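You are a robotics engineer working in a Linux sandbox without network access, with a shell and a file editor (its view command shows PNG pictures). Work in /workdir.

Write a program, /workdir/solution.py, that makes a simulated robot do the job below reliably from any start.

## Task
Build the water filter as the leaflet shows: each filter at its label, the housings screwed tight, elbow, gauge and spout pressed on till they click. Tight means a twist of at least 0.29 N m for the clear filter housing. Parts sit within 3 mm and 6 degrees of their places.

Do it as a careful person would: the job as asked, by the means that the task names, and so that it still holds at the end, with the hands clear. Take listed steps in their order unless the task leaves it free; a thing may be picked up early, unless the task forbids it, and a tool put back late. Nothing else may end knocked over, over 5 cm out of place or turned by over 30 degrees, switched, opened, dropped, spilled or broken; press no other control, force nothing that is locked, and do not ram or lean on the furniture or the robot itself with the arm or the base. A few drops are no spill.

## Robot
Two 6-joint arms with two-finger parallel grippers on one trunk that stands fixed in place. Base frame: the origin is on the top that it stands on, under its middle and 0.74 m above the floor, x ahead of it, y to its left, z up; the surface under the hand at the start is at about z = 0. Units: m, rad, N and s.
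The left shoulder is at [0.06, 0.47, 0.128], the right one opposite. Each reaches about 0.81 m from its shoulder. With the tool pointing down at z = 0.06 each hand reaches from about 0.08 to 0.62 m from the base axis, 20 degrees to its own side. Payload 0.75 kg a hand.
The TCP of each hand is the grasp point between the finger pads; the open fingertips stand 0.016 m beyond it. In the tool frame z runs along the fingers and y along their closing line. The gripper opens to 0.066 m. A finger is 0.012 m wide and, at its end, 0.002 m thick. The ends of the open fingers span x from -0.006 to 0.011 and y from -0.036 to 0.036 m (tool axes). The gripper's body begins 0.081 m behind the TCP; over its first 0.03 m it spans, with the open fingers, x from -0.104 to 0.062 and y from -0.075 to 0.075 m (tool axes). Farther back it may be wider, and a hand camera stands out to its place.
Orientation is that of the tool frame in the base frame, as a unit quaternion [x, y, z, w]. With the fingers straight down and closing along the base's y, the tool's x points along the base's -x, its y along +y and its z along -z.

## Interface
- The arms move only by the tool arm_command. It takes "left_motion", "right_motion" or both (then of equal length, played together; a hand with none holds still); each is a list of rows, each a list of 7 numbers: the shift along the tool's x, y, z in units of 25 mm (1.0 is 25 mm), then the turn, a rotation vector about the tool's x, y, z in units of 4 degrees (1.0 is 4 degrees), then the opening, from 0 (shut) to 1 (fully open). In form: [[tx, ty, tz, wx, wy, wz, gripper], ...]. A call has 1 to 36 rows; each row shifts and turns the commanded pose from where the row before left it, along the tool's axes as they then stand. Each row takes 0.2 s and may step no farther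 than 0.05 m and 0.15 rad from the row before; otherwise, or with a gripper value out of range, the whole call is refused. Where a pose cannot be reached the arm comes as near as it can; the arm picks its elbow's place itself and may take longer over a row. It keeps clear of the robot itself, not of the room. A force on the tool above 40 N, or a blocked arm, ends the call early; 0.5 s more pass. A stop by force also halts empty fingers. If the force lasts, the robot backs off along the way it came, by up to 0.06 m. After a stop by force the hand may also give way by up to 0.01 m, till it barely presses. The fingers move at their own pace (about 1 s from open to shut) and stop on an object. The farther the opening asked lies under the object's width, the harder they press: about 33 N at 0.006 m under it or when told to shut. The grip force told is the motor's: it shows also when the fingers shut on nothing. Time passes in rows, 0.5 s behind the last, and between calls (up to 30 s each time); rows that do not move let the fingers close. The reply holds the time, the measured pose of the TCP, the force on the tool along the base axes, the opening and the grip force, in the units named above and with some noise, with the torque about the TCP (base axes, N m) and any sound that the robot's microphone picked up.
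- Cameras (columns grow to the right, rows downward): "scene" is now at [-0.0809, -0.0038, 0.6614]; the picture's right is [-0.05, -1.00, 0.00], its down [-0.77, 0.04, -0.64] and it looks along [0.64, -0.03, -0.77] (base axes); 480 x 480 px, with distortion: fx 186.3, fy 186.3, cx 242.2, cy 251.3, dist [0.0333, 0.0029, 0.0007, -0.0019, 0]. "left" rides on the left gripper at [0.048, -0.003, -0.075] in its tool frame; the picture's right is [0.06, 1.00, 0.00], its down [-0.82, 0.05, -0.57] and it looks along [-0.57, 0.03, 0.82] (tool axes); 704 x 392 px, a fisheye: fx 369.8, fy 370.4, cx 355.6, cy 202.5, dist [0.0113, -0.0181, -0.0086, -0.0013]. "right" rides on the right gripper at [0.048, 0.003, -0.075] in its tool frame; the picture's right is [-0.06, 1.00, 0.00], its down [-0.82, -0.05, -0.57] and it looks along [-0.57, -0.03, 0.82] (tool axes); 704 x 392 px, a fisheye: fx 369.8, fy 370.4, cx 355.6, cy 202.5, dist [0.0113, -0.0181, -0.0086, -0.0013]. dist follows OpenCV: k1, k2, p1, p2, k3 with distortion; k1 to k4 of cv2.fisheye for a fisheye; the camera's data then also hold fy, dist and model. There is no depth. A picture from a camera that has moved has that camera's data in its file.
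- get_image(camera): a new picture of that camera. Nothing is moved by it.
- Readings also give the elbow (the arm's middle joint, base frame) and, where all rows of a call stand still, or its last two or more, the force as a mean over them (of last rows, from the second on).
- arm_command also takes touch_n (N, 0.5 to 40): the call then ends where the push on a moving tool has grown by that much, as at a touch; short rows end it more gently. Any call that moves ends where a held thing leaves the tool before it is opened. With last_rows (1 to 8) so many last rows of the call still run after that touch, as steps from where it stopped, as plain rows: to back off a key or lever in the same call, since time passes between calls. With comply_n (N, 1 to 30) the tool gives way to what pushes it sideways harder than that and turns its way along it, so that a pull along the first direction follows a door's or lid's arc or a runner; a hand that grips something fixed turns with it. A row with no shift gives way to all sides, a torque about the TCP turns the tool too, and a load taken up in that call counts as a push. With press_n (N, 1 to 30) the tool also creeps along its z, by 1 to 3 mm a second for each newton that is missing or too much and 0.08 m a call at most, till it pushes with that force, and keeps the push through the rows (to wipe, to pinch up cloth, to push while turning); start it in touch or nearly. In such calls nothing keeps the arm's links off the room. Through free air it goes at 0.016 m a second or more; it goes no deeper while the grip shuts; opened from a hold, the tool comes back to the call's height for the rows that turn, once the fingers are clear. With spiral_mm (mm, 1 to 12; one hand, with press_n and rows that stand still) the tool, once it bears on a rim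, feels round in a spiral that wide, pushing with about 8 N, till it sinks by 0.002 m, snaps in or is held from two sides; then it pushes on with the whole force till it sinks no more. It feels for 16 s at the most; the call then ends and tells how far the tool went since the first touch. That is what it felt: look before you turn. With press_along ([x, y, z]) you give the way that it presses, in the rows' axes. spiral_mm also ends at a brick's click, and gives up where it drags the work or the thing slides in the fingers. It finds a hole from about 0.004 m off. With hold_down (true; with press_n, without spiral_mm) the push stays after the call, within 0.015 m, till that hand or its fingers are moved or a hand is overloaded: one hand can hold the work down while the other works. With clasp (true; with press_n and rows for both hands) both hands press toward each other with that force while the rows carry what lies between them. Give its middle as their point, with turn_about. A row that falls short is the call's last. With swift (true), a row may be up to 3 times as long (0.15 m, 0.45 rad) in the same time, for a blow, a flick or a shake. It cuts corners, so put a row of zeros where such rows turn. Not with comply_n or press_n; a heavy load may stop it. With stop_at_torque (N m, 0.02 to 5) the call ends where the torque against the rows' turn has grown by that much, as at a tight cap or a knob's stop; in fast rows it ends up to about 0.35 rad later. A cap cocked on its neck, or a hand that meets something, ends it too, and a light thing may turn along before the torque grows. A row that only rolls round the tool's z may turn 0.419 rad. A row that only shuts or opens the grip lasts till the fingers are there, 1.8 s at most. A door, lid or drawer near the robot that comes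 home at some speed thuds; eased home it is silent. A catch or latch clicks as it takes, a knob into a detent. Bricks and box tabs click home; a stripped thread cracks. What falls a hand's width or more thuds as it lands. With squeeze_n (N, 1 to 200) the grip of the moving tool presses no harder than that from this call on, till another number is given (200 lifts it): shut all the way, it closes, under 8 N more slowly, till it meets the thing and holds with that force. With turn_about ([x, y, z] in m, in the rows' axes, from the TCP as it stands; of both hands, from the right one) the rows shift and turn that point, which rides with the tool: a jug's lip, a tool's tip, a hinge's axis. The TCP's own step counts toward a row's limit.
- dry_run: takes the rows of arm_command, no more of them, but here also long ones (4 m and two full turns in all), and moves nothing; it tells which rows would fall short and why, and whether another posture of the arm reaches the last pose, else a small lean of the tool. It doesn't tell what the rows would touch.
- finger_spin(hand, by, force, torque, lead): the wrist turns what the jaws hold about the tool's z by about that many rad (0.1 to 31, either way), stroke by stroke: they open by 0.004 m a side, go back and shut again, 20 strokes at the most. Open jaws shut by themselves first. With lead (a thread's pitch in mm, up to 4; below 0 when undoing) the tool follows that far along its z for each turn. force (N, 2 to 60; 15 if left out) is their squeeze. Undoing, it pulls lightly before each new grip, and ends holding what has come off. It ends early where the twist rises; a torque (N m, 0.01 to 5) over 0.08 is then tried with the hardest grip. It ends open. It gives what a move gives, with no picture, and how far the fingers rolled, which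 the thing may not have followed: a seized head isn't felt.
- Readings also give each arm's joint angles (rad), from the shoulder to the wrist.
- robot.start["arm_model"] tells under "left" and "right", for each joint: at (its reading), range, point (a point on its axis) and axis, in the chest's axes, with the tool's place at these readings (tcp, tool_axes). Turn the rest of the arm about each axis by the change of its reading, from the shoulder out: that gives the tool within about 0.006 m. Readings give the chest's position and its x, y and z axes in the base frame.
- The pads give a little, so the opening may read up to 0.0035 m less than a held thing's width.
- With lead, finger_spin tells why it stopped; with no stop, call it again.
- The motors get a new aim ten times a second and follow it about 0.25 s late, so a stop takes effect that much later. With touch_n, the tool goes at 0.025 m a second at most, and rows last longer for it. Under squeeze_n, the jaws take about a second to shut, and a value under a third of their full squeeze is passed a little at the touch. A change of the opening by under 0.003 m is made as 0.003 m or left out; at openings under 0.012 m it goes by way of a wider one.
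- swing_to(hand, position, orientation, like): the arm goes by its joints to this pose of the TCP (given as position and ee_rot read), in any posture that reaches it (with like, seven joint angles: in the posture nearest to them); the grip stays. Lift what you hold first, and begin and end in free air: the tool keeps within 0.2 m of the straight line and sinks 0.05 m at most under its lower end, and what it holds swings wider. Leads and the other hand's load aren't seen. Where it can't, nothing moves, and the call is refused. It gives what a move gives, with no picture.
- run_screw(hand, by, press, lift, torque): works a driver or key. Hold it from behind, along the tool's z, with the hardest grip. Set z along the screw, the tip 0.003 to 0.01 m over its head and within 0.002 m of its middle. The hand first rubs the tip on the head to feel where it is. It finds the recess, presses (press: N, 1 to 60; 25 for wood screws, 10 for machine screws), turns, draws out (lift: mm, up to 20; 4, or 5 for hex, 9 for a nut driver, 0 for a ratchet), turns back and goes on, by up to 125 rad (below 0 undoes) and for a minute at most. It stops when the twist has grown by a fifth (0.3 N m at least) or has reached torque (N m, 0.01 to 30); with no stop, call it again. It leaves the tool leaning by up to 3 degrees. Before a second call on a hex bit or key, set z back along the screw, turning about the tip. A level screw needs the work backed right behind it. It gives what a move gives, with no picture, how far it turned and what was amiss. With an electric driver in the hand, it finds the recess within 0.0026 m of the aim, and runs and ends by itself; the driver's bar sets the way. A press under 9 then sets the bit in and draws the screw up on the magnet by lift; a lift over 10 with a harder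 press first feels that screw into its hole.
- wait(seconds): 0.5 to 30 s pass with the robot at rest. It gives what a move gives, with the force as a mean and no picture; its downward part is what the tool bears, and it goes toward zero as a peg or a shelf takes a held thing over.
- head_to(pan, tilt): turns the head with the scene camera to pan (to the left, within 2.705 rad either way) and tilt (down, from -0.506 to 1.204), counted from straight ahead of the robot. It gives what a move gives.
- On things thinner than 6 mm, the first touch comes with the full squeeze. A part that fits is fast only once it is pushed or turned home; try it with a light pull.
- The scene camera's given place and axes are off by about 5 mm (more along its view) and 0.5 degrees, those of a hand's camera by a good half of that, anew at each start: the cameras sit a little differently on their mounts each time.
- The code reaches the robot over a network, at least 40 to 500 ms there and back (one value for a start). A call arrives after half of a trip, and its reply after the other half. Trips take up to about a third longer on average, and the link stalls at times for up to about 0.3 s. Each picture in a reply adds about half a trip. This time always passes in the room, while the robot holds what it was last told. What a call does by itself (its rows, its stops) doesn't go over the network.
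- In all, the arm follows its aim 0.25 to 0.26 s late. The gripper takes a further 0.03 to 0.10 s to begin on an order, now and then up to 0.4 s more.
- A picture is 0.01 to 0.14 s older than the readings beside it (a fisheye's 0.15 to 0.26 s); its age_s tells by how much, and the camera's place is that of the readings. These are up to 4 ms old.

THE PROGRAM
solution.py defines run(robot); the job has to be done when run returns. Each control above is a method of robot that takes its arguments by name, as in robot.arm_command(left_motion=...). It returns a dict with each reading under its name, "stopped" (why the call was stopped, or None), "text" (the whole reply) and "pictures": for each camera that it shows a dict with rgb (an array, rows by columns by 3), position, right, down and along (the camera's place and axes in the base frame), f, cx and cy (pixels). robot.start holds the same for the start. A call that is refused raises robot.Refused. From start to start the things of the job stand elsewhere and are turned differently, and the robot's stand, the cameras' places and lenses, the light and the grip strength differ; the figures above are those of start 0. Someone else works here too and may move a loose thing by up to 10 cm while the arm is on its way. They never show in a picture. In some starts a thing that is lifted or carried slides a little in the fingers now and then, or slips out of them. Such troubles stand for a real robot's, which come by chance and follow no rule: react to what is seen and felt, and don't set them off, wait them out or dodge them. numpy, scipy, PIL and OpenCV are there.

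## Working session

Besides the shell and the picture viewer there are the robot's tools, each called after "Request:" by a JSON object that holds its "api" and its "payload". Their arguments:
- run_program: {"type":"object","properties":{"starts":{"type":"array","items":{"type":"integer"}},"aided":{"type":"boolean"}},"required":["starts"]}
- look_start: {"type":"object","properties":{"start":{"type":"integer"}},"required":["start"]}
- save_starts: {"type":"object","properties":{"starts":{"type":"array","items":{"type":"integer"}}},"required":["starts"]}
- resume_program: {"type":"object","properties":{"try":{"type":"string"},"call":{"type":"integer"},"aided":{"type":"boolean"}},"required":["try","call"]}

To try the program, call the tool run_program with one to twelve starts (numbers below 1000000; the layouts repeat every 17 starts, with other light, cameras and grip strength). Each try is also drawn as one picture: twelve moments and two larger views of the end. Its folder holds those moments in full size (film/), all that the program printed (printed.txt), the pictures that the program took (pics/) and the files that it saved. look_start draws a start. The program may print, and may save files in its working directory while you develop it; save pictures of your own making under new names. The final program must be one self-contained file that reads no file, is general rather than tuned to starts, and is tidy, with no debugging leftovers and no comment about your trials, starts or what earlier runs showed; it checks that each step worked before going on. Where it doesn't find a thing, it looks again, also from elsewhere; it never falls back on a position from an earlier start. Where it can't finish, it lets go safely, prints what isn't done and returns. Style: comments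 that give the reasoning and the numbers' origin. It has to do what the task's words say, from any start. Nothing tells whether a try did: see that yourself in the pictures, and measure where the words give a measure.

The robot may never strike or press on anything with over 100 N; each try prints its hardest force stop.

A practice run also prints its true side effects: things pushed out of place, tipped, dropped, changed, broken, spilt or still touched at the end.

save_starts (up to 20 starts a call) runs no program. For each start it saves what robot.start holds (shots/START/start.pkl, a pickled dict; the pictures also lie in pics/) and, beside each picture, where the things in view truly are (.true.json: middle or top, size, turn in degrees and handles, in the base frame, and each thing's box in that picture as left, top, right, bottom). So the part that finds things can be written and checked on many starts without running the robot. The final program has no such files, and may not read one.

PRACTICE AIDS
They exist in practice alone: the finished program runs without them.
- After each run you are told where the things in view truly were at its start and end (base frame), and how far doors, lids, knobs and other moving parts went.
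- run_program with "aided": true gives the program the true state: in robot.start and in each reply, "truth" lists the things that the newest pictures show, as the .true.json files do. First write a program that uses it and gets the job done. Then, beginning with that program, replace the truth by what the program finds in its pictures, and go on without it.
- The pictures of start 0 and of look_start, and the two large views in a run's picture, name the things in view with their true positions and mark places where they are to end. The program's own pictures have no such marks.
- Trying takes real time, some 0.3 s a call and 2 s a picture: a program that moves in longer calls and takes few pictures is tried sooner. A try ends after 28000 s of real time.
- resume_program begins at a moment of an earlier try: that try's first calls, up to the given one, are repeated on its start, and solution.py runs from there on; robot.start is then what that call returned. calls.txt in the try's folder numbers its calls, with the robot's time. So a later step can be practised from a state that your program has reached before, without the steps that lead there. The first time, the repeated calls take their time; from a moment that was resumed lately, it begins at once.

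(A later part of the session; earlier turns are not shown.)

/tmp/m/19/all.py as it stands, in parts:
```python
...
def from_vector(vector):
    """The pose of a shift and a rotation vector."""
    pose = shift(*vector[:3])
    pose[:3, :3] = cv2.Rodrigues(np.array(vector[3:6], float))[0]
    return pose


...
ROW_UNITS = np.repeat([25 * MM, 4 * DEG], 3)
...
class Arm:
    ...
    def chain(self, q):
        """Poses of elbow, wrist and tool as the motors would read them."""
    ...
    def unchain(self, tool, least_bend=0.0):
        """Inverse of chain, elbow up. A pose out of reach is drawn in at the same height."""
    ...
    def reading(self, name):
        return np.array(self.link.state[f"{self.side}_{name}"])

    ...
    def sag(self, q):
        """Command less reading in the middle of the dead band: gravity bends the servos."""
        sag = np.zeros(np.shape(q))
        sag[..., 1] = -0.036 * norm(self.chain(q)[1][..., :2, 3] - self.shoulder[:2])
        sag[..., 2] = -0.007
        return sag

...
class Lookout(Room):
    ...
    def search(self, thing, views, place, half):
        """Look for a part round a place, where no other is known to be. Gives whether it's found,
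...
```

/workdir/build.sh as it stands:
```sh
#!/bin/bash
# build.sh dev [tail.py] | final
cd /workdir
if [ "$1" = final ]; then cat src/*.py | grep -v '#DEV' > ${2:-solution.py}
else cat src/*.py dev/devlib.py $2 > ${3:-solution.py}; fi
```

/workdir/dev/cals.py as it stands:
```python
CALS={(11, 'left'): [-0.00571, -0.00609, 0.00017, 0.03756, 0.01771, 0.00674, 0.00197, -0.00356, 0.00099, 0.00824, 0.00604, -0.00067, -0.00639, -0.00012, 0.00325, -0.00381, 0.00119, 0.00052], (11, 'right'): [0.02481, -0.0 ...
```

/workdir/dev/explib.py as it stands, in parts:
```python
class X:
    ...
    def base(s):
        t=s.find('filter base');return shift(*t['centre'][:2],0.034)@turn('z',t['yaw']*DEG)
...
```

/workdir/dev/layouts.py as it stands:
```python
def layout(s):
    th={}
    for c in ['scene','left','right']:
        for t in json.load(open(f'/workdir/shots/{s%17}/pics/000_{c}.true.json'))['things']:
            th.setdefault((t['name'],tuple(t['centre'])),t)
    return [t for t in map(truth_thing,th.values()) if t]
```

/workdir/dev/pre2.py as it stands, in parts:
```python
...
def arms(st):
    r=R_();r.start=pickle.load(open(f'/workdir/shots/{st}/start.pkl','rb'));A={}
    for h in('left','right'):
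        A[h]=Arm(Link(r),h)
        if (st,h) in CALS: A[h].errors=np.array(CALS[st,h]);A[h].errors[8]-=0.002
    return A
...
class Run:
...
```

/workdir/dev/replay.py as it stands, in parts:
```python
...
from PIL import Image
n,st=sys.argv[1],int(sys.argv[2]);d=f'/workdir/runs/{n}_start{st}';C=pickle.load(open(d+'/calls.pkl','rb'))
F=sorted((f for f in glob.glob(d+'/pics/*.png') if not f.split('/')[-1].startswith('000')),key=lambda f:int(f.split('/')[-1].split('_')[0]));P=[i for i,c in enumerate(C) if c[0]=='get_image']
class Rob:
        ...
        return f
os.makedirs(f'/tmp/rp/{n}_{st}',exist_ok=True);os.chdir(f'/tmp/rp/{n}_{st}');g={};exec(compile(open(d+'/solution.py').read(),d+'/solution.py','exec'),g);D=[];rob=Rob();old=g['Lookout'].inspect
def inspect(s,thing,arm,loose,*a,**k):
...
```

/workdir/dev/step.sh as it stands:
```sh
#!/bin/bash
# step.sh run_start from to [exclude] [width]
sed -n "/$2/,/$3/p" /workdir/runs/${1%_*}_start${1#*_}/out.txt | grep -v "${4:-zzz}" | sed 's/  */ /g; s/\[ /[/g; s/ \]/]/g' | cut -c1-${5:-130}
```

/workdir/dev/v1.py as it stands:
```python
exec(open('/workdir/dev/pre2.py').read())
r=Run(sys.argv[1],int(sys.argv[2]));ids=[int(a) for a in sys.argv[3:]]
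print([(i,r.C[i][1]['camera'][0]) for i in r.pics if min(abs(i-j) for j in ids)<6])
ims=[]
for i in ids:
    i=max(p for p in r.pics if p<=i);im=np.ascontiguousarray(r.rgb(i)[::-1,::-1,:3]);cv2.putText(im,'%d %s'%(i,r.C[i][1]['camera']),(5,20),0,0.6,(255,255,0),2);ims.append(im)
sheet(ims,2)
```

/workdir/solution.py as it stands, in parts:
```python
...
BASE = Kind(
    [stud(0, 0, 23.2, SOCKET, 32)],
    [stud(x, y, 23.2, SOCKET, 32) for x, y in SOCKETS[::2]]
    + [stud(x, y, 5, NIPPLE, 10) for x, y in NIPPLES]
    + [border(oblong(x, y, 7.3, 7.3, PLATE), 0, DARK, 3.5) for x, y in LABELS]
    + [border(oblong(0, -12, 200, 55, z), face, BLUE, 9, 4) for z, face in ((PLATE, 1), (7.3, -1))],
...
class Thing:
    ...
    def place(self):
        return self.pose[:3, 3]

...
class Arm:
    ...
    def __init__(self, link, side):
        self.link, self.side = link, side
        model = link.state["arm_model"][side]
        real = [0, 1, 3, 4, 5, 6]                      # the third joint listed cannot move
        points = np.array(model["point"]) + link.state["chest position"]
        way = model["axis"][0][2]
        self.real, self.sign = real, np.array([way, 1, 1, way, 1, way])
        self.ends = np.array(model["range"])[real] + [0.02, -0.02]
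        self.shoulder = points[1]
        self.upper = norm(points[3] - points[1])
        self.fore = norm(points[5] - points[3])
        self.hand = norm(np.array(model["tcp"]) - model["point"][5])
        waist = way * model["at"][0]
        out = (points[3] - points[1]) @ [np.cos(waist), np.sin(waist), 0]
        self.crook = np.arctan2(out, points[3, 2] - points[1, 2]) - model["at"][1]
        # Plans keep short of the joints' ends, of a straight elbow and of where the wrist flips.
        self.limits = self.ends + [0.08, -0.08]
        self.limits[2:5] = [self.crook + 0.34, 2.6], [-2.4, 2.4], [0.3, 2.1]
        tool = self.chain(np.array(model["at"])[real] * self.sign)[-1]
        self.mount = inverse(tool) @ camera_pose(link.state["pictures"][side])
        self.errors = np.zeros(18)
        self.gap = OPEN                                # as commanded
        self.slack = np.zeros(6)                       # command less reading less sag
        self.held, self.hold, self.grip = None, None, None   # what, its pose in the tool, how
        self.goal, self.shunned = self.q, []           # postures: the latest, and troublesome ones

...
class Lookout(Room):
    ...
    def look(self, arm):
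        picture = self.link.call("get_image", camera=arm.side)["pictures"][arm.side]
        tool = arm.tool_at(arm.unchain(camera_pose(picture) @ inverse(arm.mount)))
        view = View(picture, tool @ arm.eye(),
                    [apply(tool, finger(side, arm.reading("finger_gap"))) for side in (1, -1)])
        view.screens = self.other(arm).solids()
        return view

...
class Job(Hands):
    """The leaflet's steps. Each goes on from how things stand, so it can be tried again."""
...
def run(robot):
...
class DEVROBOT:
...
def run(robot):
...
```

```bash
cd /workdir && export OMP_NUM_THREADS=1 OPENBLAS_NUM_THREADS=1; (printf '%s\n' 18 19 21 22 24 25 26 27 29 30 31 33 | nice xargs -P1 -I{} python3 dev/replay.py 020 {} > /tmp/rp.txt 2>&1 &) ; dev/step.sh 020_21 "^.120 " "^.186 " "register\|face" 100 | sed 's/ creep//; s/ bend/ b/' | head -70
```

```text
[120 225s] inspect 2 onbase ring 0.92 at [0.5 0.1 69.6] lean 0.3 ERR [-0.3 -0.1 0.6] tilt 1
[120 225s] station 71 miss [-0.3 -0.4 -1.4]
[120 225s] [-0.4 -0.4 7.6] sup -3.4 b 0.66 [-14.3 -4.8]
[121 228s] [-0.8 -2.3 5.8] sup 1.3 b 0.67 [-14.3 5.]
[122 229s] [-0.5 -1.4 -0.7] sup 1.1 b 0.70 [14.3 -5.]
[122 229s] [-0.5 -1.3 7.3] sup 1.1 b 0.70 [14.3 -5.]
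[123 231s] [-1. -1.1 0.7] sup 5.5 b 0.70 [11.8 5.]
[124 232s] [-0.9 -1.9 -2.4] sup 3.8 b 0.72 [-14.3 -1.5]
[125 233s] [-0.9 -1.8 -2.4] sup -1.4 b 0.72 [-12.3 -5.]
[126 234s] [-1.2 0. -0.8] sup -1.9 b 0.71 [11.8 -5.]
[127 235s] [-1.2 0.2 -0.1] sup -4.6 b 0.71 [-14.3 3.4]
[128 236s] [-1.1 1.3 1.7] sup 2.5 b 0.71 [-14. 5.]
[129 238s] [1.9 2.2 1.1] sup 1.8 b 0.71 [-8.2 5.]
[130 239s] [4.3 1.4 -0.5] sup 1.0 b 0.71 [10.2 5.]
[131 240s] [4.1 1. -0.6] sup 3.4 b 0.71 [-14.3 5.]
[132 241s] [3.9 0.9 -0.6] sup 4.1 b 0.71 [-13.7 2.7]
[133 243s] [-7. -2.7 1.4] sup -1.6 b 0.71 [-1.5 -5.]
[134 244s] [-4.5 -1.9 -1.3] sup 0.9 b 0.71 [12.5 -5.]
[136 244s] inspect 2 onbase ring 0.85 at [5.3 0.3 52.5] lean 1.0 ERR [-0.6 0.3 0.5] tilt 1
[136 244s] station 54 miss [-3.9 -3.6 -1.5]
[136 244s] [-3.9 -3.6 -1.5] sup 0.9 b 0.71 [12.5 -5.]
[137 247s] [-4. -3. -3.2] sup 0.8 b 0.75 [-14.3 5.]
[138 248s] [-3.9 -2.7 -3.1] sup -1.5 b 0.75 [-14.2 4.3]
[139 249s] [-3.5 -1.7 -1.6] sup -3.7 b 0.76 [-10.2 -5.]
[140 251s] [7. 8.4 2.1] sup -1.0 b 0.76 [14.2 -5.]
[141 252s] [7. 4.4 1.] sup -0.2 b 0.75 [14.2 -5.]
[142 254s] [-0.4 -0.4 0.8] sup -0.3 b 0.75 [14.2 -5.]
[144 254s] inspect 2 onbase ring 0.80 at [1.2 0.7 55.9] lean 1.8 ERR [-0.3 -0.2 -0.1] tilt 3
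[144 254s] station 54 miss [-0.5 -1.3 1.9]
[144 254s] [-0.5 -1.3 1.9] sup -0.3 b 0.75 [14.2 -5.]
[145 256s] [-2.3 -1.8 -1.7] sup -1.3 b 0.80 [-14.2 5.]
[146 258s] [-2.8 -1.5 -0.4] sup -4.8 b 0.80 [-13.1 -0.4]
[147 259s] [2.6 4.4 2.3] sup -2.6 b 0.80 [5.3 -5.]
[148 260s] [5.2 3.7 1.9] sup -1.0 b 0.79 [14. -1.3]
[149 261s] [-3.5 -3.1 1.3] sup 1.2 b 0.80 [14.1 5.]
[150 263s] [-2.3 -1.5 -0.9] sup 1.9 b 0.80 [11.4 5.]
[151 264s] [-2.6 -1.7 -2.2] sup -1.9 b 0.81 [-9.2 -5.]
[152 265s] [-2.2 -0.2 1.4] sup 1.2 b 0.80 [14. -5.]
[153 266s] [-1. 1. 2.1] sup 4.5 b 0.80 [14. -5.]
[154 267s] [4.7 1.4 -0.] sup -0.4 b 0.79 [9.5 3.6]
[155 268s] [6.1 0.6 -1.2] sup 1.0 b 0.79 [-14.1 5.]
[156 270s] [4.5 0.5 -0.2] sup 0.9 b 0.79 [-14.1 5.]
[158 270s] inspect 2 onbase ring 0.83 at [-3.3 2.4 53.5] lean 0.7 ERR [-0.4 0.5 -0.5] tilt 1
[158 270s] station 54 miss [4.1 0.2 -0.5]
[158 270s] [4.1 0.2 -0.5] sup 0.9 b 0.79 [-14.1 5.]
[159 272s] [-2.6 -0.3 1.1] sup 2.9 b 0.82 [-7.7 5.]
[164 277s] inspect 2 onbase ring 0.85 at [1.7 -0.6 46.1] lean 25.1 ERR [-0.7 0.5 0.1] tilt 25
[164 277s] check ring [1.7 -0.6 12.1] lean 25.1
[164 277s] reach over ring right 0 17
[168 286s] inspect 2 onbase ring 0.89 at [1.7 -0.8 45.8] lean 25.2 ERR [-0.7 0.3 -0.2] tilt 25
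[170 290s] [-0.8 1.6 0.9] sup 1.9 b 0.76 [1.9 5.]
[171 291s] [-0.6 0.7 -2.9] sup 1.0 b 0.77 [-14.1 5.]
[172 293s] [0.3 -1.1 -6.2] sup 0.2 b 0.79 [-14.1 5.]
[173 294s] [0.5 -0.6 -0.3] sup -2.1 b 0.78 [-14. -5.]
[173 294s] [0. 0. 20.7] sup -2.1 b 0.78 [-14. -5.]
[174 295s] [0.4 1. 16.7] sup 2.2 b 0.80 [14. 2.3]
[175 296s] [0.2 0.9 12.9] sup 1.6 b 0.80 [14. -5.]
[176 298s] [0.2 0.1 5.2] sup 1.9 b 0.81 [14. -2.7]
[177 299s] [0.2 0.3 2.8] sup 12.8 b 0.82 [14. 5.]
[178 300s] [0.2 0.3 2.8] sup 14.8 b 0.82 [14. 5.]
[179 302s] ease [292.2 20.4 54.7] sup 7.2
[180 303s] ease [292.2 20.5 55.] sup 3.5
[185 307s] inspect 2 onbase ring 0.85 at [1.7 -0.7 45.8] lean 25.1 ERR [-0.7 0.4 -0.2] tilt 25
[185 307s] check ring [1.7 -0.7 11.8] lean 25.1
[185 307s] reach over ring right 0 17
[189 312s] inspect 2 onbase ring 0.84 at [1.8 -0.7 45.7] lean 24.9 ERR [-0.6 0.4 -0.3] tilt 25
[191 317s] [-0.1 -1.4 2.5] sup 1.2 b 0.78 [12.8 5.]
[192 318s] [0.6 -0.7 -1.5] sup 1.6 b 0.79 [14. -1.4]
[193 319s] [-0.3 -0.6 -2.2] sup -1.5 b 0.78 [10.9 -5.]
[194 320s] [-0.5 -1.8 -2.8] sup -0.3 b 0.80 [-13.5 -5.]
```

```bash
cd /workdir && export OMP_NUM_THREADS=1 OPENBLAS_NUM_THREADS=1; python3 dev/v1.py 020 21 167 168 233 234
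```

```text
[(163, 'l'), (164, 'r'), (167, 'r'), (168, 'l'), (233, 'r'), (234, 'l'), (237, 'r'), (238, 'l')]
```

View /tmp/a.png

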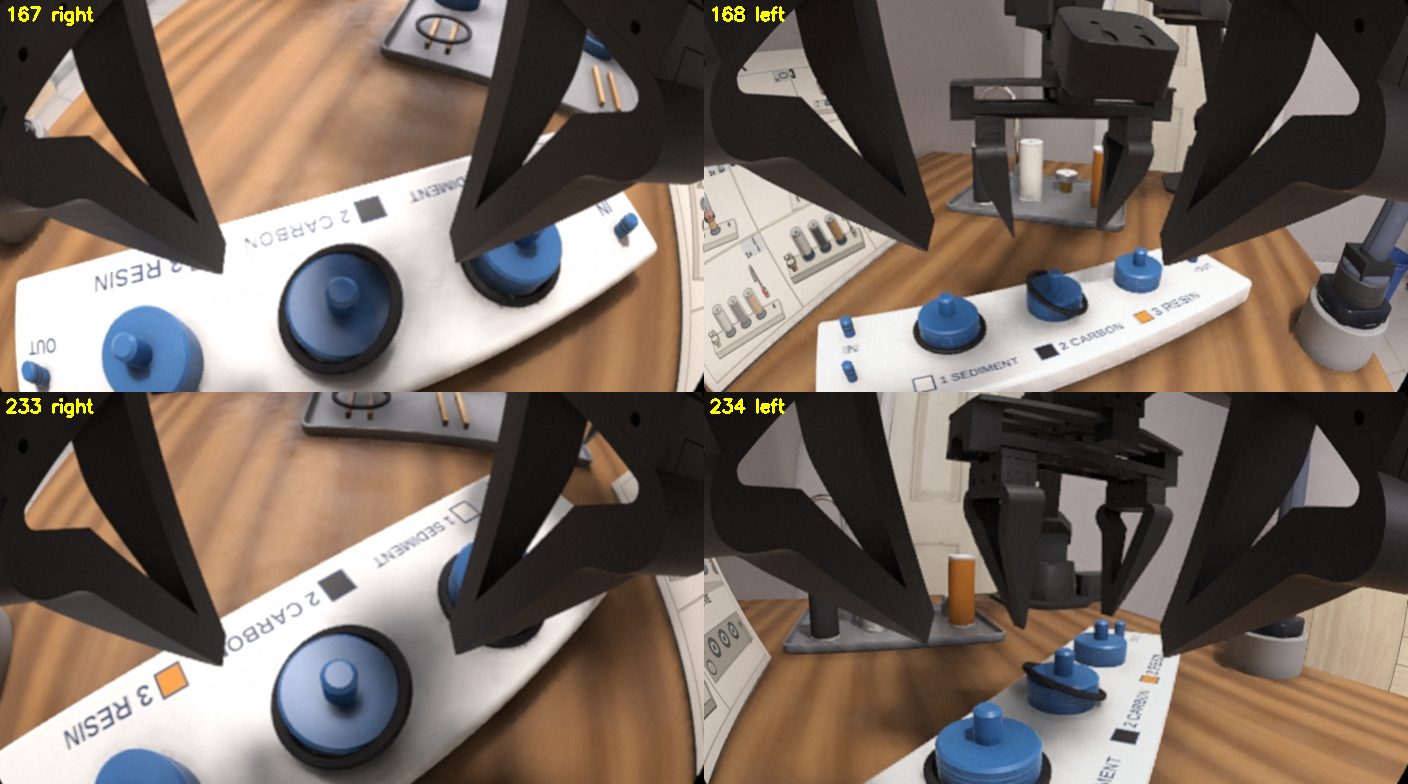

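```bash
cd /workdir && export OMP_NUM_THREADS=1 OPENBLAS_NUM_THREADS=1; cat /tmp/rp.txt; cat > dev/j3.py <<'E'
# j3.py RUN START side from to : commanded and read joints
exec(open('/workdir/dev/pre2.py').read());np.set_printoptions(precision=1,suppress=True,linewidth=220)
r=Run(sys.argv[1],int(sys.argv[2]));a=r.w.arms[sys.argv[3][0]=='r'];a.link.state.update(r.C[0][2]);cmd=a.chain(a.q)[-1];q0=None
for i,c in enumerate(r.C):
    if not isinstance(c[2],dict) or c[0]!='arm_command': continue
    a.link.state.update(c[2]);rows=c[1].get(a.side+'_motion')
    if not rows: continue
    for row in rows: cmd=cmd@from_vector(np.array(row[:6])*ROW_UNITS)
    if c[2]['stopped'] or 'spiral_mm' in c[1]: cmd=a.chain(a.q)[-1]
    if int(sys.argv[4])<=i<=int(sys.argv[5]):
        if q0 is None: q0=a.q;print(q0*1000,a.ends.T*1000)
        print(i,len(rows),'q',(a.q-q0)*1000,'cmd-q',(a.unchain(cmd)-a.q-a.sag(a.q))*1000,'F',a.reading('wrist_force'))
E
python3 dev/j3.py 020 21 l 118 143; python3 - <<'E'
import pickle
C=pickle.load(open('/workdir/runs/020_start21/calls.pkl','rb'));print(C[131][2]['text'])
E
```

```text
020 18 85 788 788
020 19 74 764 764
020 21 171 1768 1768
[-1024.5   784.    859.9  -284.   1573.1  1976.4] [[-3034.3 -1795.1    54.9 -3034.3 -1812.6 -3034.3]
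 [ 3034.3  1201.7  3086.7  3034.3  2179.1  3034.3]]
118 2 q [0. 0. 0. 0. 0. 0.] cmd-q [ -1.7 -12.2   9.7  -8.4  -2.5   7.6] F [ 0.7 -1.  -3.8]
121 2 q [ -0.4  -2.4   9.8  -6.  -16.4   7.3] cmd-q [  1.8 -12.4  31.   -7.7 -13.6   8.2] F [ 5.  -8.7  0.8]
122 2 q [ -0.2  -2.8  31.8  -2.  -38.    7.6] cmd-q [-2.1 24.1 12.1 -7.4  1.5  0.3] F [-0.3  2.   1.3]
123 2 q [  0.4   4.9  41.   -6.  -47.7  19.5] cmd-q [ 2.8 21.7 28.7 -4.6 -8.5  0.2] F [ 0.3 -3.6  5.4]
124 1 q [  0.4   3.1  54.   -7.  -65.7  17.8] cmd-q [ 4.5 -4.7 21.2 -0.   5.2 -3.3] F [  6.6 -13.5   2.2]
125 1 q [ -0.7   0.4  58.3  -4.1 -69.6  17.2] cmd-q [ 7.2 -2.6  6.8  1.7 22.4 -6.1] F [  5.3 -12.4  -3.1]
126 1 q [ -1.1   4.9  45.8  -0.1 -48.9  13.4] cmd-q [10.1 19.9 11.9 -0.6 17.  -4.6] F [-1.5 -2.9 -2.8]
127 1 q [ -0.9   2.8  47.3  -0.1 -49.2  14.6] cmd-q [13.  -5.  17.1 -5.  10.1 -2.9] F [-0.7 -3.1 -5.7]
128 1 q [  3.    2.2  44.2  -6.1 -40.4  11.6] cmd-q [11.9 -4.7 20.9 -1.2 -2.  -0.4] F [ 5.  -9.6  1.6]
129 1 q [  6.1   0.9  46.7   1.  -46.3  10.9] cmd-q [ 5.7  1.  21.8 -3.7 -8.3  3.1] F [ 2.9 -3.9  1.5]
130 1 q [  9.3   6.4  41.2   1.  -50.3  10.9] cmd-q [ -1.7  19.2  28.4  -8.5 -10.7   6.8] F [-0.5  3.   1.6]
131 2 q [  9.5   6.1  42.2  -1.9 -52.2  16.9] cmd-q [ -9.1  -8.7  33.   -9.2 -10.6   4.4] F [  6.8 -10.    2.4]
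132 2 q [  9.3   1.8  49.8  -2.  -59.3  17.3] cmd-q [-16.4  -8.   30.5  -9.8  -3.6  -0.9] F [  8.  -10.3   2.9]
133 2 q [-10.9  -0.1  48.3  -6.1 -49.3  11.3] cmd-q [-3.6  3.8 22.4 -6.3 -7.1  2.3] F [-3.   4.2 -1.3]
134 2 q [ -7.6   4.3  48.9  -2.1 -53.5  13.7] cmd-q [ 5.8 17.5 21.8 -5.4 -8.7  4.9] F [-5.   5.8  1.6]
137 2 q [ -5.7 -11.9  83.3  -6.1 -84.4  20.6] cmd-q [ 14.6 -16.9  34.   -4.4  -6.7   6.1] F [  6.8 -14.   -0.8]
138 2 q [ -4.3 -15.   88.4  -9.1 -87.7  31.7] cmd-q [ 21.9 -22.3  32.8   1.8   2.8  -3.6] F [  7.2 -18.3  -3.6]
139 2 q [ -3.5 -24.8 100.5  -7.1 -95.6  31.4] cmd-q [ 28.3 -18.1  16.4   6.   15.8 -13. ] F [  6.6 -18.6  -6.2]
140 2 q [ 21.6 -26.2  92.5   2.9 -67.4   7.4] cmd-q [ 9.7 10.  15.  -0.  -1.3  2.3] F [-2.2  3.4 -0.9]
141 3 q [ 16.2 -23.8  88.9   5.  -80.9  15.4] cmd-q [-3.6 12.9 14.3 -8.4 -3.3  9.1] F [ 1.7 -1.7 -0.1]
142 3 q [  1.3 -23.6  89.7  -2.1 -85.1  21.8] cmd-q [-2.1 15.5 12.7 -9.7 -1.1  9.5] F [-1.2  2.5  0. ]
time: 239.9
left_position: [0.2969, -0.0181, 0.0693]
left_ee_rot: [0.986, 0.079, -0.142, 0.036]
left_wrist_force: [6.8, -10.0, 2.4]
left_moment: [0.13, 0.05, -0.05]
left_finger_gap: 0.0046
left_gripper_force: 32.8
left_joint angles: [1.016, 0.789, 0.0, 0.906, 0.286, 1.518, -1.993]
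left_elbow: [0.194, 0.254, 0.297]
right_position: [0.2631, -0.1318, 0.2175]
right_ee_rot: [-0.599, 0.767, 0.173, 0.148]
right_wrist_force: [0.8, 0.6, 0.1]
right_moment: [-0.04, 0.05, 0.01]
right_finger_gap: 0.066
right_gripper_force: 0.1
right_joint angles: [0.899, -0.124, 0.0, 1.819, 0.298, 1.087, -0.52]
right_elbow: [0.0742, -0.4531, 0.433]
left joints allow a turn about the tool's z of: [1.047, -5.061]
chest position: [0.0, -0.0001, 0.128]
chest axes: [[1.0, 0.0, 0.0], [0.0, 1.0, 0.0], [0.0, 0.0, 1.0]]
head pan, tilt: [0.089, 0.976]
```

```bash
cd /workdir && cat > dev/r1.py <<'E'
import re,glob,sys
for d in sorted(glob.glob(f'/workdir/runs/{sys.argv[1]}_start*')):
    o=None
    for l in open(d+'/out.txt'):
        l=re.sub(r'\s+',' ',l).replace('[ ','[').replace(' ]',']')
        if 'STEP ring' in l and l.split()[-1]=='0':
            if o: print(o[:330])
            o=d[-2:]+' r'+l.split()[-2]
        if 'STEP filter' in l: print(o[:330]);break
        if not o: continue
        if 'plan ring' in l: o+=' g'+l.split()[6]
        if 'station' in l and 'station 7' not in l: last=l.split('miss')[1]
        if 'check ring' in l:
            m=re.search(r'\[(\S+) (\S+) (\S+)\] lean (\S+)',l);o+=(' m'+last.strip() if last else '')+' |%.1f z%s l%.0f'%((float(m[1])**2+float(m[2])**2)**.5,m[3],float(m[4]));last=''
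E
python3 dev/r1.py 020
```

```text
18 r1 g6 m[-1.7 -0.8 1.2] |0.6 z11.2 l23 |0.1 z9.8 l18 |0.6 z0.3 l0
18 r2 g6 m[-0.3 0.4 0.1] |0.5 z0.1 l0
18 r3 g7 m[0.5 -0.1 -1.2] |0.4 z10.4 l19 |0.6 z9.6 l15 |0.4 z0.5 l1
19 r1 g6 m[0.3 0.1 -1.3] |1.0 z0.3 l0
19 r2 g6 m[-0.1 0.3 1.] |0.6 z0.8 l1
19 r3 g7 m[-0.3 0.1 -0.3] |0.3 z0.5 l0
21 r1 g6 m[0.2 -0.7 0.6] |0.9 z8. l13 |0.6 z0.8 l2
21 r2 g6 m[4.1 0.2 -0.5] |1.8 z12.1 l25 |1.8 z11.8 l25 |2.0 z11.9 l25 |0.6 z10.9 l22 |0.7 z10.8 l22 |0.8 z11.7 l24 |0.5 z11.4 l23 |1.0 z11.7 l24 |0.9 z12. l24 |0.5 z11.2 l22 |0.4 z10.6 l22 |0.4 z10.7 l22 |0.9 z10.9 l23 |0.6 z10.9 l23 |0.4 z10.6 l22 |0.4 z11.1 l23 |0.6 z11. l23 |1.3 z11.6 l25 |1.6 z11.8 l25 |1.2 z11.6 l24 |2.4 z1
21 r3 g6 m[-0. -0.6 -0.1] |0.4 z0.4 l0
22 r1 g6 m[-0. 0.4 -0.1] |0.6 z0.4 l1
22 r2 g6 m[-0.1 -0.3 -1.2] |0.8 z0.5 l1
22 r3 g6 m[0.1 0.2 0.3] |0.4 z0.2 l0
24 r1 g6 m[0. -0. 1.1] |0.4 z9.5 l13 |0.9 z0.1 l1
24 r2 g1 g6 g7 g6 m[-0.2 -0.3 1.] |0.8 z0.3 l0
24 r3 g6 m[0.4 0.2 0.8] |0.0 z10.7 l16 |0.6 z0.4 l1
25 r1 g6 m[-0.7 0.1 -0.7] |0.3 z9.6 l14 |1.0 z0.3 l1
25 r2 g6 m[-0.2 0. -0.] |0.8 z11.1 l23 |0.5 z8.9 l16 |0.8 z0.3 l1
25 r3 g6 m[0.6 -0.2 -0.3] |0.5 z0.6 l0
26 r1 g6 m[1.9 2.2 -0.5] |0.9 z11.1 l23 |1.3 z12.1 l24 |0.1 z10.3 l17 |0.5 z10.9 l21 |0.4 z0.5 l0
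26 r2 g6 m[0.3 0.7 1.6] |0.4 z10.9 l22 |0.9 z11.4 l23 |0.7 z11.5 l23 |0.3 z10.3 l18 |0.3 z0.3 l1
26 r3 g6 m[0.1 0.4 0.2] |0.2 z0.2 l0
27 r1 g6 m[-0.9 -0.4 1.6] |0.6 z10.1 l21 |0.6 z10.5 l21 |0.3 z0.5 l0
27 r2 g6 m[-0.3 0.1 -0.1] |0.6 z0.5 l1
27 r3 g6 m[-0. 0.5 -0.9] |0.1 z9.3 l15 |0.4 z9.1 l16 |0.8 z0.7 l0
29 r1 g6 m[-0.2 0.5 0.1] |0.8 z0.4 l1
29 r2 g6 m[0.6 0.4 -22.1] |3.9 z7.7 l10 |0.1 z-1.3 l2
29 r3 g6 m[2. -0.4 0.2] |0.5 z11.2 l23 |5.6 z12.3 l26 |5.7 z12.2 l26 |6.4 z12.4 l25 |5.2 z8.4 l14 |0.8 z4.5 l18 |8.1 z12.3 l26
30 r1 g6 m[0.9 -0.1 0.1] |0.5 z8.6 l16 |1.2 z-0.2 l2
30 r2 g6 m[0.8 0.8 -23.7] |2.3 z2.8 l9 |2.2 z0.2 l3
30 r3 g6 m[0.4 -0.5 -0.6] |0.8 z0.1 l1
31 r1 g6 m[-0.2 0.7 0.2] |0.8 z0.5 l0
31 r2 g6 m[0.8 -0.4 -0.3] |2.6 z12.2 l25 |3.9 z12.3 l26 |5.1 z12.4 l26 |5.1 z12.4 l25 |5.6 z12.4 l26 |5.8 z12.2 l25 |0.9 z4.7 l5 |0.9 z2.5 l14 |1.0 z2.3 l10 |1.7 z-1.5 l5
31 r3 g1 m[-0.5 -0.5 -0.9] |0.8 z0.8 l1
33 r1 g6 m[0.4 -0.4 0.2] |0.5 z0.5 l1
33 r2 g6 m[-0.2 -0.1 0.3] |0.4 z9.6 l16 |0.8 z0.1 l1
33 r3 g6 m[0.4 0.3 -0.8] |0.6 z0.6 l1
```

```bash
cd /workdir && export OMP_NUM_THREADS=1 OPENBLAS_NUM_THREADS=1; cat /tmp/rp.txt | wc -l; for s in 29 30; do dev/step.sh 020_$s "STEP ring 2 0" "STEP ring 3 0" "creep\|register\|face\|ease\|check" 110 | tail -n +6; done; dev/step.sh 020_31 "STEP ring 2 1" "STEP ring 3 0" "creep\|register\|face\|ease\|check" 110; dev/step.sh 020_21 "STEP ring 2 6" "STEP ring 3 0" "creep\|register\|face\|ease\|check" 110 | tail -12
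```

```text
4
[108 170s] inspect 2 onbase ring 0.45 at [1. 0.2 71.4] lean 0.5 ERR [2.5 0.9 -1.6] tilt 20
[108 170s] station 71 miss [-1. 0.1 0.4]
[119 179s] inspect 2 onbase ring 0.55 at [-0.6 0.4 31.3] lean 0.1 ERR [2.3 0.5 -23.7] tilt 20
[119 179s] station 54 miss [0.4 -0.5 -22.7]
[126 185s] inspect 2 onbase ring 0.40 at [-0.4 0.8 30.8] lean 0.2 ERR [0.7 2.4 -45.2] tilt 22
[126 185s] inspect 2 onbase ring 0.54 at [-0. 0.5 31.9] lean 2.1 ERR [1.1 2.1 -44.1] tilt 22
[126 185s] station 54 miss [-0.1 -0.4 -22.1]
[130 189s] inspect 2 onbase ring 0.45 at [-0.4 -0.6 31.9] lean 0.3 ERR [-1.1 0.3 -66.1] tilt 21
[130 189s] station 54 miss [0.6 0.4 -22.1]
[136 195s] inspect 2 onbase ring 0.55 at [-1.7 -3.5 41.7] lean 10.4 ERR [-3.8 10.8 -4.3] tilt 26
[136 195s] reach over ring left 0 12
[140 203s] inspect 2 onbase ring 0.43 at [-1.8 -7.6 41.5] lean 13.7 ERR [-3.9 6.8 -4.5] tilt 26
[150 213s] inspect 2 onbase ring 0.48 at [-0.1 -0.1 32.7] lean 1.5 ERR [-2.2 14.3 -13.3] tilt 26
[150 213s] STEP ring 3 0
[106 195s] inspect 2 onbase ring 0.59 at [-14.1 7.3 75.3] lean 7.4 ERR [-12.1 7.3 -21.7] tilt 27
[110 199s] inspect 2 onbase ring 0.36 at [0.3 -1.6 71.2] lean 0.4 ERR [-8.7 6.4 -21.8] tilt 20
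[110 199s] inspect 2 onbase ring 0.50 at [0.1 -2.6 73.9] lean 4.5 ERR [-8.9 5.4 -19.1] tilt 20
[110 199s] station 71 miss [-2.6 -0.1 2.9]
[113 202s] inspect 2 onbase ring 0.40 at [-0.5 -0.4 71.7] lean 0.3 ERR [-8.5 5.6 -18.3] tilt 16
[113 202s] inspect 2 onbase ring 0.49 at [-1.9 0.6 70.7] lean 3.3 ERR [-9.9 6.6 -19.3] tilt 16
[113 202s] station 71 miss [0.6 1.9 -0.3]
[118 206s] inspect 2 onbase ring 0.44 at [-0.5 0.2 72.] lean 0.7 ERR [-8.5 6.2 -18.] tilt 13
[118 206s] station 71 miss [0.2 0.5 1.]
[131 220s] inspect 2 onbase ring 0.33 at [-1.4 0.2 47.3] lean 0.5 ERR [-9.4 7.2 -24.7] tilt 12
[131 220s] inspect 2 onbase ring 0.43 at [0. -0.4 33.6] lean 1.0 ERR [-8. 6.6 -38.4] tilt 12
[131 220s] station 54 miss [-0.3 -0.1 -20.4]
[141 231s] inspect 2 onbase ring 0.56 at [-0.7 0.6 31.2] lean 0.3 ERR [-9.7 6.6 -61.8] tilt 13
[141 231s] station 54 miss [0.6 0.5 -22.9]
[150 240s] inspect 2 onbase ring 0.54 at [-1. 0.8 30.3] lean 0.1 ERR [-10. 6.8 -85.7] tilt 13
[150 240s] station 54 miss [0.8 0.8 -23.7]
[153 246s] >> arm_command {} ['heard: thud'] 
[157 250s] inspect 2 onbase ring 0.47 at [-1.1 -2. 36.8] lean 9.4 ERR [-9.1 7. -9.2] tilt 26
[157 250s] reach over ring left 0 6
[161 259s] inspect 2 onbase ring 0.38 at [7.1 -3.6 38.4] lean 8.5 ERR [-0.9 5.4 -7.6] tilt 26
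[161 259s] inspect 2 onbase ring 0.45 at [5.4 -6.3 44.3] lean 9.0 ERR [-2.6 2.7 -1.7] tilt 26
[175 276s] inspect 2 onbase ring 0.43 at [2.1 0.8 34.2] lean 2.8 ERR [-8.9 2.8 -11.8] tilt 27
[175 276s] STEP ring 3 0
[245 336s] STEP ring 2 1
[245 336s] reach over ring left 0 6
[249 346s] inspect 2 onbase ring 0.84 at [5.6 -0.2 46.4] lean 26.2 ERR [-1. 0.5 0.4] tilt 26
[266 366s] inspect 2 onbase ring 0.84 at [5.2 2.5 46.2] lean 25.4 ERR [-1.3 0.3 0.2] tilt 26
[266 366s] reach over ring left 0 7
[270 371s] inspect 2 onbase ring 0.79 at [5.2 2.7 46.] lean 25.2 ERR [-1.3 0.4 -0.] tilt 26
[285 389s] inspect 2 onbase ring 0.40 at [1. 1.7 33.6] lean 4.8 ERR [-6.5 -1.6 -12.4] tilt 26
[285 389s] inspect 2 onbase ring 0.47 at [0.3 0.8 38.7] lean 5.3 ERR [-7.2 -2.4 -7.3] tilt 26
[285 389s] reach over ring left 0 11
[289 396s] inspect 2 onbase ring 0.46 at [2.3 4.2 37.9] lean 9.6 ERR [-5.2 0.9 -8.1] tilt 26
[302 412s] inspect 2 onbase ring 0.52 at [0.1 0.9 36.5] lean 14.3 ERR [-2.3 -6.2 -9.5] tilt 27
[302 412s] reach over ring left 0 13
[306 418s] inspect 2 onbase ring 0.54 at [-0.4 0.8 37.] lean 14.2 ERR [-2.8 -6.3 -9.] tilt 27
[317 431s] inspect 2 onbase ring 0.46 at [-0.9 0.5 36.3] lean 9.8 ERR [1.8 -7.4 -9.7] tilt 27
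[317 431s] reach over ring left 0 11
[321 436s] inspect 2 onbase ring 0.45 at [-4.3 3.9 34.8] lean 5.9 ERR [-1.6 -4. -11.2] tilt 27
[332 449s] inspect 2 onbase ring 0.50 at [-0.7 1.6 32.5] lean 4.6 ERR [-0.9 -7.4 -13.5] tilt 27
[332 449s] STEP ring 3 0
[872 1233s] inspect 2 onbase ring 0.88 at [0.4 2.3 46.3] lean 24.1 ERR [-0.1 -0.7 0.3] tilt 25
[886 1252s] inspect 2 onbase ring 0.82 at [0.3 3.2 46.3] lean 24.4 ERR [-0.1 -1.2 0.3] tilt 25
[886 1252s] reach over ring left 0 11
[890 1257s] inspect 2 onbase ring 0.84 at [0.4 3.2 46.5] lean 24.6 ERR [-0.1 -1.2 0.5] tilt 25
[918 1293s] inspect 2 onbase ring 0.78 at [0.5 5. 46.7] lean 25.1 ERR [0.2 -0.8 0.7] tilt 26
[918 1293s] reach over ring left 0 12
[922 1298s] inspect 2 onbase ring 0.74 at [0.4 5. 46.7] lean 25.4 ERR [0.2 -0.8 0.7] tilt 26
[934 1314s] inspect 2 onbase ring 0.77 at [0.1 4.7 46.7] lean 25.2 ERR [-0.2 -1.1 0.7] tilt 26
[934 1314s] reach over ring left 0 12
[938 1318s] inspect 2 onbase ring 0.77 at [0.1 4.7 46.8] lean 25.3 ERR [-0.1 -1.1 0.8] tilt 26
[951 1336s] inspect 2 onbase ring 0.54 at [-1. 0.2 32.7] lean 2.6 ERR [-1.1 -7. -13.3] tilt 27
[951 1336s] STEP ring 3 0
```

```bash
cd /workdir && export OMP_NUM_THREADS=1 OPENBLAS_NUM_THREADS=1; cat /tmp/rp.txt | wc -l; head -5 runs/020_start21/calls.txt; sed -n 163,167p runs/020_start21/calls.txt; cat > dev/mkres.py <<'E'
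# mkres.py run start call tail.py : solution.py whose RESTORE(robot) gives the job as it stood after that call
import sys,os,pickle,glob,copy,subprocess,numpy as np
from PIL import Image
n,st,N=sys.argv[1],int(sys.argv[2]),int(sys.argv[3]);d=f'/workdir/runs/{n}_start{st}';f=d+f'/res{N}.txt'
if not os.path.exists(f):
    C=pickle.load(open(d+'/calls.pkl','rb'))
    F=sorted((f for f in glob.glob(d+'/pics/*.png') if not f.split('/')[-1].startswith('000')),key=lambda f:int(f.split('/')[-1].split('_')[0]));P=[i for i,c in enumerate(C) if c[0]=='get_image']
    class Stop(BaseException): pass
    class Rob:
        class Refused(Exception): pass
        start=C[0][2];i=0
        def __getattr__(s,name):
            def f(**a):
                if s.i==N: raise Stop
                s.i+=1;c=C[s.i];assert c[0]==name,(s.i,name)
                if isinstance(c[2],str): raise s.Refused(c[2])
                r=copy.deepcopy(c[2])
                if name=='get_image': r['pictures'][a['camera']]['rgb']=np.array(Image.open(F[P.index(s.i)]))[...,:3]
                return r
            return f
    os.makedirs('/tmp/rp/x',exist_ok=True);os.chdir('/tmp/rp/x');g={};exec(compile(open(d+'/solution.py').read(),d+'/solution.py','exec'),g);J=[];old=g['Job'].__init__
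    def init(s,r): old(s,r);J.append(s)
    g['Job'].__init__=init;g['print']=lambda *a,**k:print(*a,**k) if 'file' in k else None
    try: g['run'](Rob())
    except Stop: pass
    j=J[0];T=j.things;L=lambda x:None if x is None else np.array(x).tolist()
    S=dict(poses=[L(t.pose) for t in T],home=[t.home for t in T],stood=[L(t.stood) for t in T],mounted=[T.index(t) for t in j.mounted],filters=[T.index(t) for t in j.filters],labels=L(j.labels),clicked=j.link.clicked,
      arms=[(L(a.errors),L(a.slack),float(a.gap),T.index(a.held) if a.held else None,L(a.hold),L(a.grip)) for a in j.arms],collars=L(j.base.kind.edges[len(j.base.kind.edges)-len(g['COLLAR'])*sum(h in j.mounted and h.place[2]<0.041 for h in j.housings):]),
      start={'arm_model':C[0][2]['arm_model'],'pictures':{c:{k:L(p[k]) for k in('position','right','down','along')} for c,p in C[0][2]['pictures'].items()}})
    open(f,'w').write(repr(S))
os.chdir('/workdir');open('/tmp/tail.py','w').write('_S='+open(f).read()+'''
def RESTORE(robot):
    r=DEVROBOT(robot);r.start={**robot.start,**_S['start']};j=Job(r);T=j.things;A=lambda x:None if x is None else np.array(x)
    for t,p,h,s in zip(T,_S['poses'],_S['home'],_S['stood']): t.pose,t.home,t.stood=A(p),h,A(s)
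    j.mounted={T[k] for k in _S['mounted']};j.filters=[T[k] for k in _S['filters']];j.labels=A(_S['labels']);j.unseen=[];j.link.clicked=_S['clicked']
    BASE.edges=np.vstack([BASE.edges,np.reshape(_S['collars'],(-1,14))])
    for a,(e,s,g,h,H,G) in zip(j.arms,_S['arms']): a.errors,a.slack,a.gap,a.held,a.hold,a.grip=A(e),A(s),g,None if h is None else T[h],A(H),G and tuple(G)
    return j
'''+open(sys.argv[4]).read());subprocess.run(['./build.sh','dev','/tmp/tail.py'])
E
grep -n "STEP ring\|STEP filter 1 0" runs/020_start26/out.txt runs/020_start31/out.txt; python3 - <<'E'
import pickle
C=pickle.load(open('/workdir/runs/020_start21/calls.pkl','rb'));print(C[164][2].keys(), type(C[0][2]['arm_model']['left']['at']))
print(C[164][3]-C[0][3], C[-1][3]-C[0][3])
E
cat runs/009_start11/out.txt 2>/dev/null | head -5; grep -l "ring" dev/e*.py; grep -n "0.05[0-9]\|squeeze" dev/e[1-9].py | cut -c1-200 | head -20
```

```text
5
1 2.6 s arm_command
2 5.7 s arm_command
3 6.2 s get_image
4 10.5 s arm_command
5 10.9 s get_image
163 277.9 s get_image
164 278.5 s get_image
165 282.9 s arm_command
166 285.6 s arm_command
167 286.1 s get_image
runs/020_start26/out.txt:66:[42 93s] STEP ring 1 0
runs/020_start26/out.txt:227:[191 260s] STEP ring 2 0
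runs/020_start26/out.txt:357:[316 394s] STEP ring 3 0
runs/020_start26/out.txt:391:[345 427s] STEP filter 1 0
runs/020_start31/out.txt:66:[42 100s] STEP ring 1 0
runs/020_start31/out.txt:123:[91 158s] STEP ring 2 0
runs/020_start31/out.txt:294:[245 336s] STEP ring 2 1
runs/020_start31/out.txt:383:[332 449s] STEP ring 3 0
runs/020_start31/out.txt:421:[366 499s] STEP filter 1 0
dict_keys(['stopped', 'text', 'taken', 'truth', 'pictures']) <class 'list'>
645.0860242843628 6067.586146593094
[6 14s] at ring left tcp [260.8 304.8  24.6] F [-0.2 -0.1  1.3] M [ 0.04  0.   -0.02] gap 0.0156 0.0 slack [-2.  10.  -1.   0.7 -3.5 -3.5]
[7 15s] closed left tcp [261.1 305.4  24.8] F [0.  0.6 2.3] M [0.04 0.1  0.06] gap 0.0045 32.7 slack [-2.  10.  -1.   0.7 -3.5 -3.5]
[8 15s]  sealing ring [0.288, 0.309, 0.014] [0.057, 0.057, 0.004] yaw -87.0 tilt 0 [0.012, 0.016]
[10 17s] lifted sealing ring [0.285, 0.312, 0.084] [0.057, 0.057, 0.004] yaw -87.0 tilt 0 [0.082, 0.087]
[10 17s] expect [0.2841 0.31   0.0846]
dev/e1.py
dev/e2.py
dev/e3.py
dev/e4.py
dev/e5.py
dev/e6.py
dev/e7.py
dev/explib.py
dev/e1.py:4:    for i,(gap,dx) in enumerate(((0.0555,0),(0.054,0.001),(0.051,0))):
dev/e3.py:4:    S=apply(B,[[0.09,0.012,0]])[0];R.gap=0.0505
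dev/e6.py:21:        T=grip(p+[0,0,h],az,0,(0.0025,0,0.011));pick(x,R,n,p,T,0.058)
dev/e6.py:23:        x.joint(R,shift(z=0.16)@T);R.line(shift(z=0.015)@T,rest=2);R.line(shift(z=-0.002)@T,0.004,rest=3);x.st(R,'down');R.jaws(0.058);x.up(R,0.09);x.snap('right');x.tell(n,p,'relay');x.u
dev/e6.py:27:        T=grip(p+[0,0,h],az-(np.pi if n=='elbow' else 0),0,(0.0025,0,0.011));pick(x,L,n,p,T,0.058)
dev/e6.py:37:        L.play([L.q]);L.jaws(0.058);x.up(L,0.13);x.snap('left');x.tell(n,S,'released');x.up(L,0.22);x.up(R,0.22);x.joint(R,grip([0.2,-0.25,0.22],1))
```

```bash
cd /workdir; ps aux | grep replay | head -3 | cut -c1-150; cat /tmp/rp.txt; cat dev/e1.py | cut -c1-260; ls runs | head -8; grep -l "0.0555,0" runs/00*/solution.py
```

```text
agent     8576  0.0  0.0   3660  2396 ?        SN   18:44   0:00 xargs -P1 -I{} python3 dev/replay.py 020 {}
agent     8733  0.0  0.0   4320  2656 ?        S    18:49   0:00 grep replay
020 18 85 788 788
020 19 74 764 764
020 21 171 1768 1768
020 22 71 685 685
020 24 85 839 839
def main(x):
    L,R=x.L,x.R;B=x.base()
    rings=sorted([t['centre'] for t in x.link.state['truth'] if 'ring' in t['name']])
    for i,(gap,dx) in enumerate(((0.0555,0),(0.054,0.001),(0.051,0))):
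        S=apply(B,[[-0.09+0.09*i,0.012,0]])[0]
        x.watch(R,S+[0,0,0.02],0.26,el=35)
        p=np.array(rings[i]);T=grip(p,-np.pi/2)
        x.up(L,0.17);x.joint(L,shift(z=0.12)@T);L.line(shift(z=0.02)@T);L.settle(shift(z=0.02)@T,across=0.001,height=0.003);x.snap('left')
        L.line(T,0.005);L.settle(T);x.st(L,'at ring')
        L.jaws(gap);x.st(L,'closed');x.snap('left');x.tell('ring',p)
        hold=inverse(L.tool)@shift(*p);hold[1,3]=0
        L.line(shift(z=0.07)@T);x.snap('left');x.tell('ring',p,'lifted');LOG('expect',(L.tool@hold)[:3,3])
        G=grip(S+[dx,0,0.002],bearing(L,S),pad=hold[:3,3])
        x.joint(L,shift(z=0.05)@G);L.line(shift(z=0.023)@G,0.01);L.settle(shift(z=0.02)@G);x.snap('left');x.snap('right');x.tell('ring',S,'above');LOG('expect',(L.tool@hold)[:3,3])
        L.line(shift(z=0.003)@G,0.003);x.st(L,'down');x.snap('left');x.snap('right');x.tell('ring',S,'down')
        L.jaws(OPEN);L.line(shift(z=0.06)@G);x.snap('left');x.tell('ring',S,'released');LOG('socket',S)
002_start13
003_start13
004_start13
005_start11
005_start15
005_start6
006_start11
007_start11
runs/007_start11/solution.py
runs/008_start11/solution.py
```

```bash
cd /workdir && cat runs/008_start11/out.txt | sed 's/slack.*//; s/M \[[^]]*\]//' | cut -c1-130 | head -40
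```

```text
[4 10s]     settle 0 [-0.2 -0.5 -0.7]
[6 12s]     settle 0 [-0.3  0.2 -1.1]
[7 12s]     settle 1 [-0.3  0.9 -0.3]
[8 13s]     settle 2 [-1.2  1.2 -0.5]
[9 14s]     settle 3 [-1.7  1.7 -1.4]
[10 15s]     settle 4 [ 0.1 -0.1 -0.4]
[10 15s] at ring left tcp [288.1 306.9  25.6] F [-1.1  0.6 -1.9]  gap 0.066 0.0 
[11 16s] closed left tcp [289.2 305.2  26.7] F [ 0.7  0.8 -2.7]  gap 0.0534 1.2 
[12 16s]  sealing ring [0.291, 0.306, 0.014] [0.057, 0.057, 0.004] yaw -90.0 tilt 0 [0.012, 0.016]
[14 18s] lifted sealing ring [0.29, 0.308, 0.014] [0.057, 0.057, 0.004] yaw -90.0 tilt 0 [0.012, 0.016]
[14 18s] expect [0.2874 0.3107 0.0824]
[16 22s]     settle 0 [ 1.1 -2.5  6.1]
[17 22s]     settle 1 [-0.8 -0.3  0.4]
[18 23s]     settle 2 [-1.6  1.6 -2.9]
[19 24s]     settle 3 [-0.8  0.6 -2.5]
[20 25s]     settle 4 [-0.  -0.  -1.3]
[21 26s]     settle 5 [0.2 0.1 0.5]
[23 26s] above sealing ring [0.29, 0.308, 0.014] [0.057, 0.057, 0.004] yaw -90.0 tilt 0 [0.012, 0.016]
[23 26s] expect [0.2391 0.1006 0.0585]
[24 28s] down left tcp [240.9  96.6  57.5] F [ 0.  -0.3  1.9]  gap 0.0555 0.0 
[26 28s] down sealing ring [0.29, 0.308, 0.014] [0.057, 0.057, 0.004] yaw -90.0 tilt 0 [0.012, 0.016]
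[29 31s] released sealing ring [0.29, 0.308, 0.014] [0.057, 0.057, 0.004] yaw -90.0 tilt 0 [0.012, 0.016]
[29 31s] socket [0.2389 0.1005 0.036 ]
[33 38s]     settle 0 [-2.  -1.6 -0.2]
[34 39s]     settle 1 [-1.8  0.2 -2.7]
[35 40s]     settle 2 [-0.6 -0.1 -1.7]
[37 42s]     settle 0 [ 1.9 -0.8  2.5]
[38 42s]     settle 1 [ 0.8 -0.1  0.1]
[39 43s]     settle 2 [ 0.6  0.  -0.1]
[39 43s] at ring left tcp [378.6 307.   25.9] F [ 0.1 -0.6  1.3]  gap 0.066 0.0 
[40 44s] closed left tcp [378.4 307.2  25.8] F [-0.1  0.5  0.9]  gap 0.0543 0.0 
[41 44s]  sealing ring [0.379, 0.307, 0.014] [0.057, 0.057, 0.004] yaw -90.0 tilt 0 [0.012, 0.016]
[43 46s] lifted sealing ring [0.38, 0.308, 0.014] [0.057, 0.057, 0.004] yaw -90.0 tilt 0 [0.012, 0.016]
[43 46s] expect [0.377  0.308  0.0801]
[45 51s]     settle 0 [ 3.5 -1.6  5.9]
[46 52s]     settle 1 [ 2.2  1.  -1.2]
[47 52s]     settle 2 [ 0.2  0.9 -2.1]
[48 53s]     settle 3 [-0.6  0.7 -2.1]
[49 54s]     settle 4 [-1.1  0.4 -1.9]
[50 55s]     settle 5 [-1.2  0.5 -1.6]
```

```bash
cd /workdir && cat runs/008_start11/out.txt | grep -v settle | sed 's/slack.*//; s/M \[[^]]*\]//' | cut -c1-130 | tail -12
```

```text
[43 46s] expect [0.377  0.308  0.0801]
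[55 57s] above sealing ring [0.29, 0.308, 0.014] [0.057, 0.057, 0.004] yaw -90.0 tilt 0 [0.012, 0.016]
[55 57s] expect [0.2831 0.0232 0.0604]
[56 60s] down left tcp [283.4  20.9  55.8] F [ 0.4 -1.8  2.8]  gap 0.054 0.1 
[58 60s] down sealing ring [0.29, 0.308, 0.014] [0.057, 0.057, 0.004] yaw -90.0 tilt 0 [0.012, 0.016]
[61 62s] released sealing ring [0.29, 0.308, 0.014] [0.057, 0.057, 0.004] yaw -90.0 tilt 0 [0.012, 0.016]
[61 62s] socket [0.2825 0.0218 0.036 ]
[78 82s] at ring left tcp [467.8 306.7  26.2] F [ 1.  -1.5  0.5]  gap 0.066 0.1 
[79 83s] closed left tcp [467.4 307.3  26.2] F [ 1.9 -1.7  0.7]  gap 0.0512 0.4 
[80 83s]  sealing ring [0.468, 0.307, 0.014] [0.057, 0.057, 0.004] yaw -90.0 tilt 0 [0.012, 0.016]
[82 85s] lifted sealing ring [0.465, 0.307, 0.014] [0.057, 0.057, 0.004] yaw -90.0 tilt 0 [0.012, 0.016]
[82 85s] expect [0.4664 0.3074 0.0815]
```

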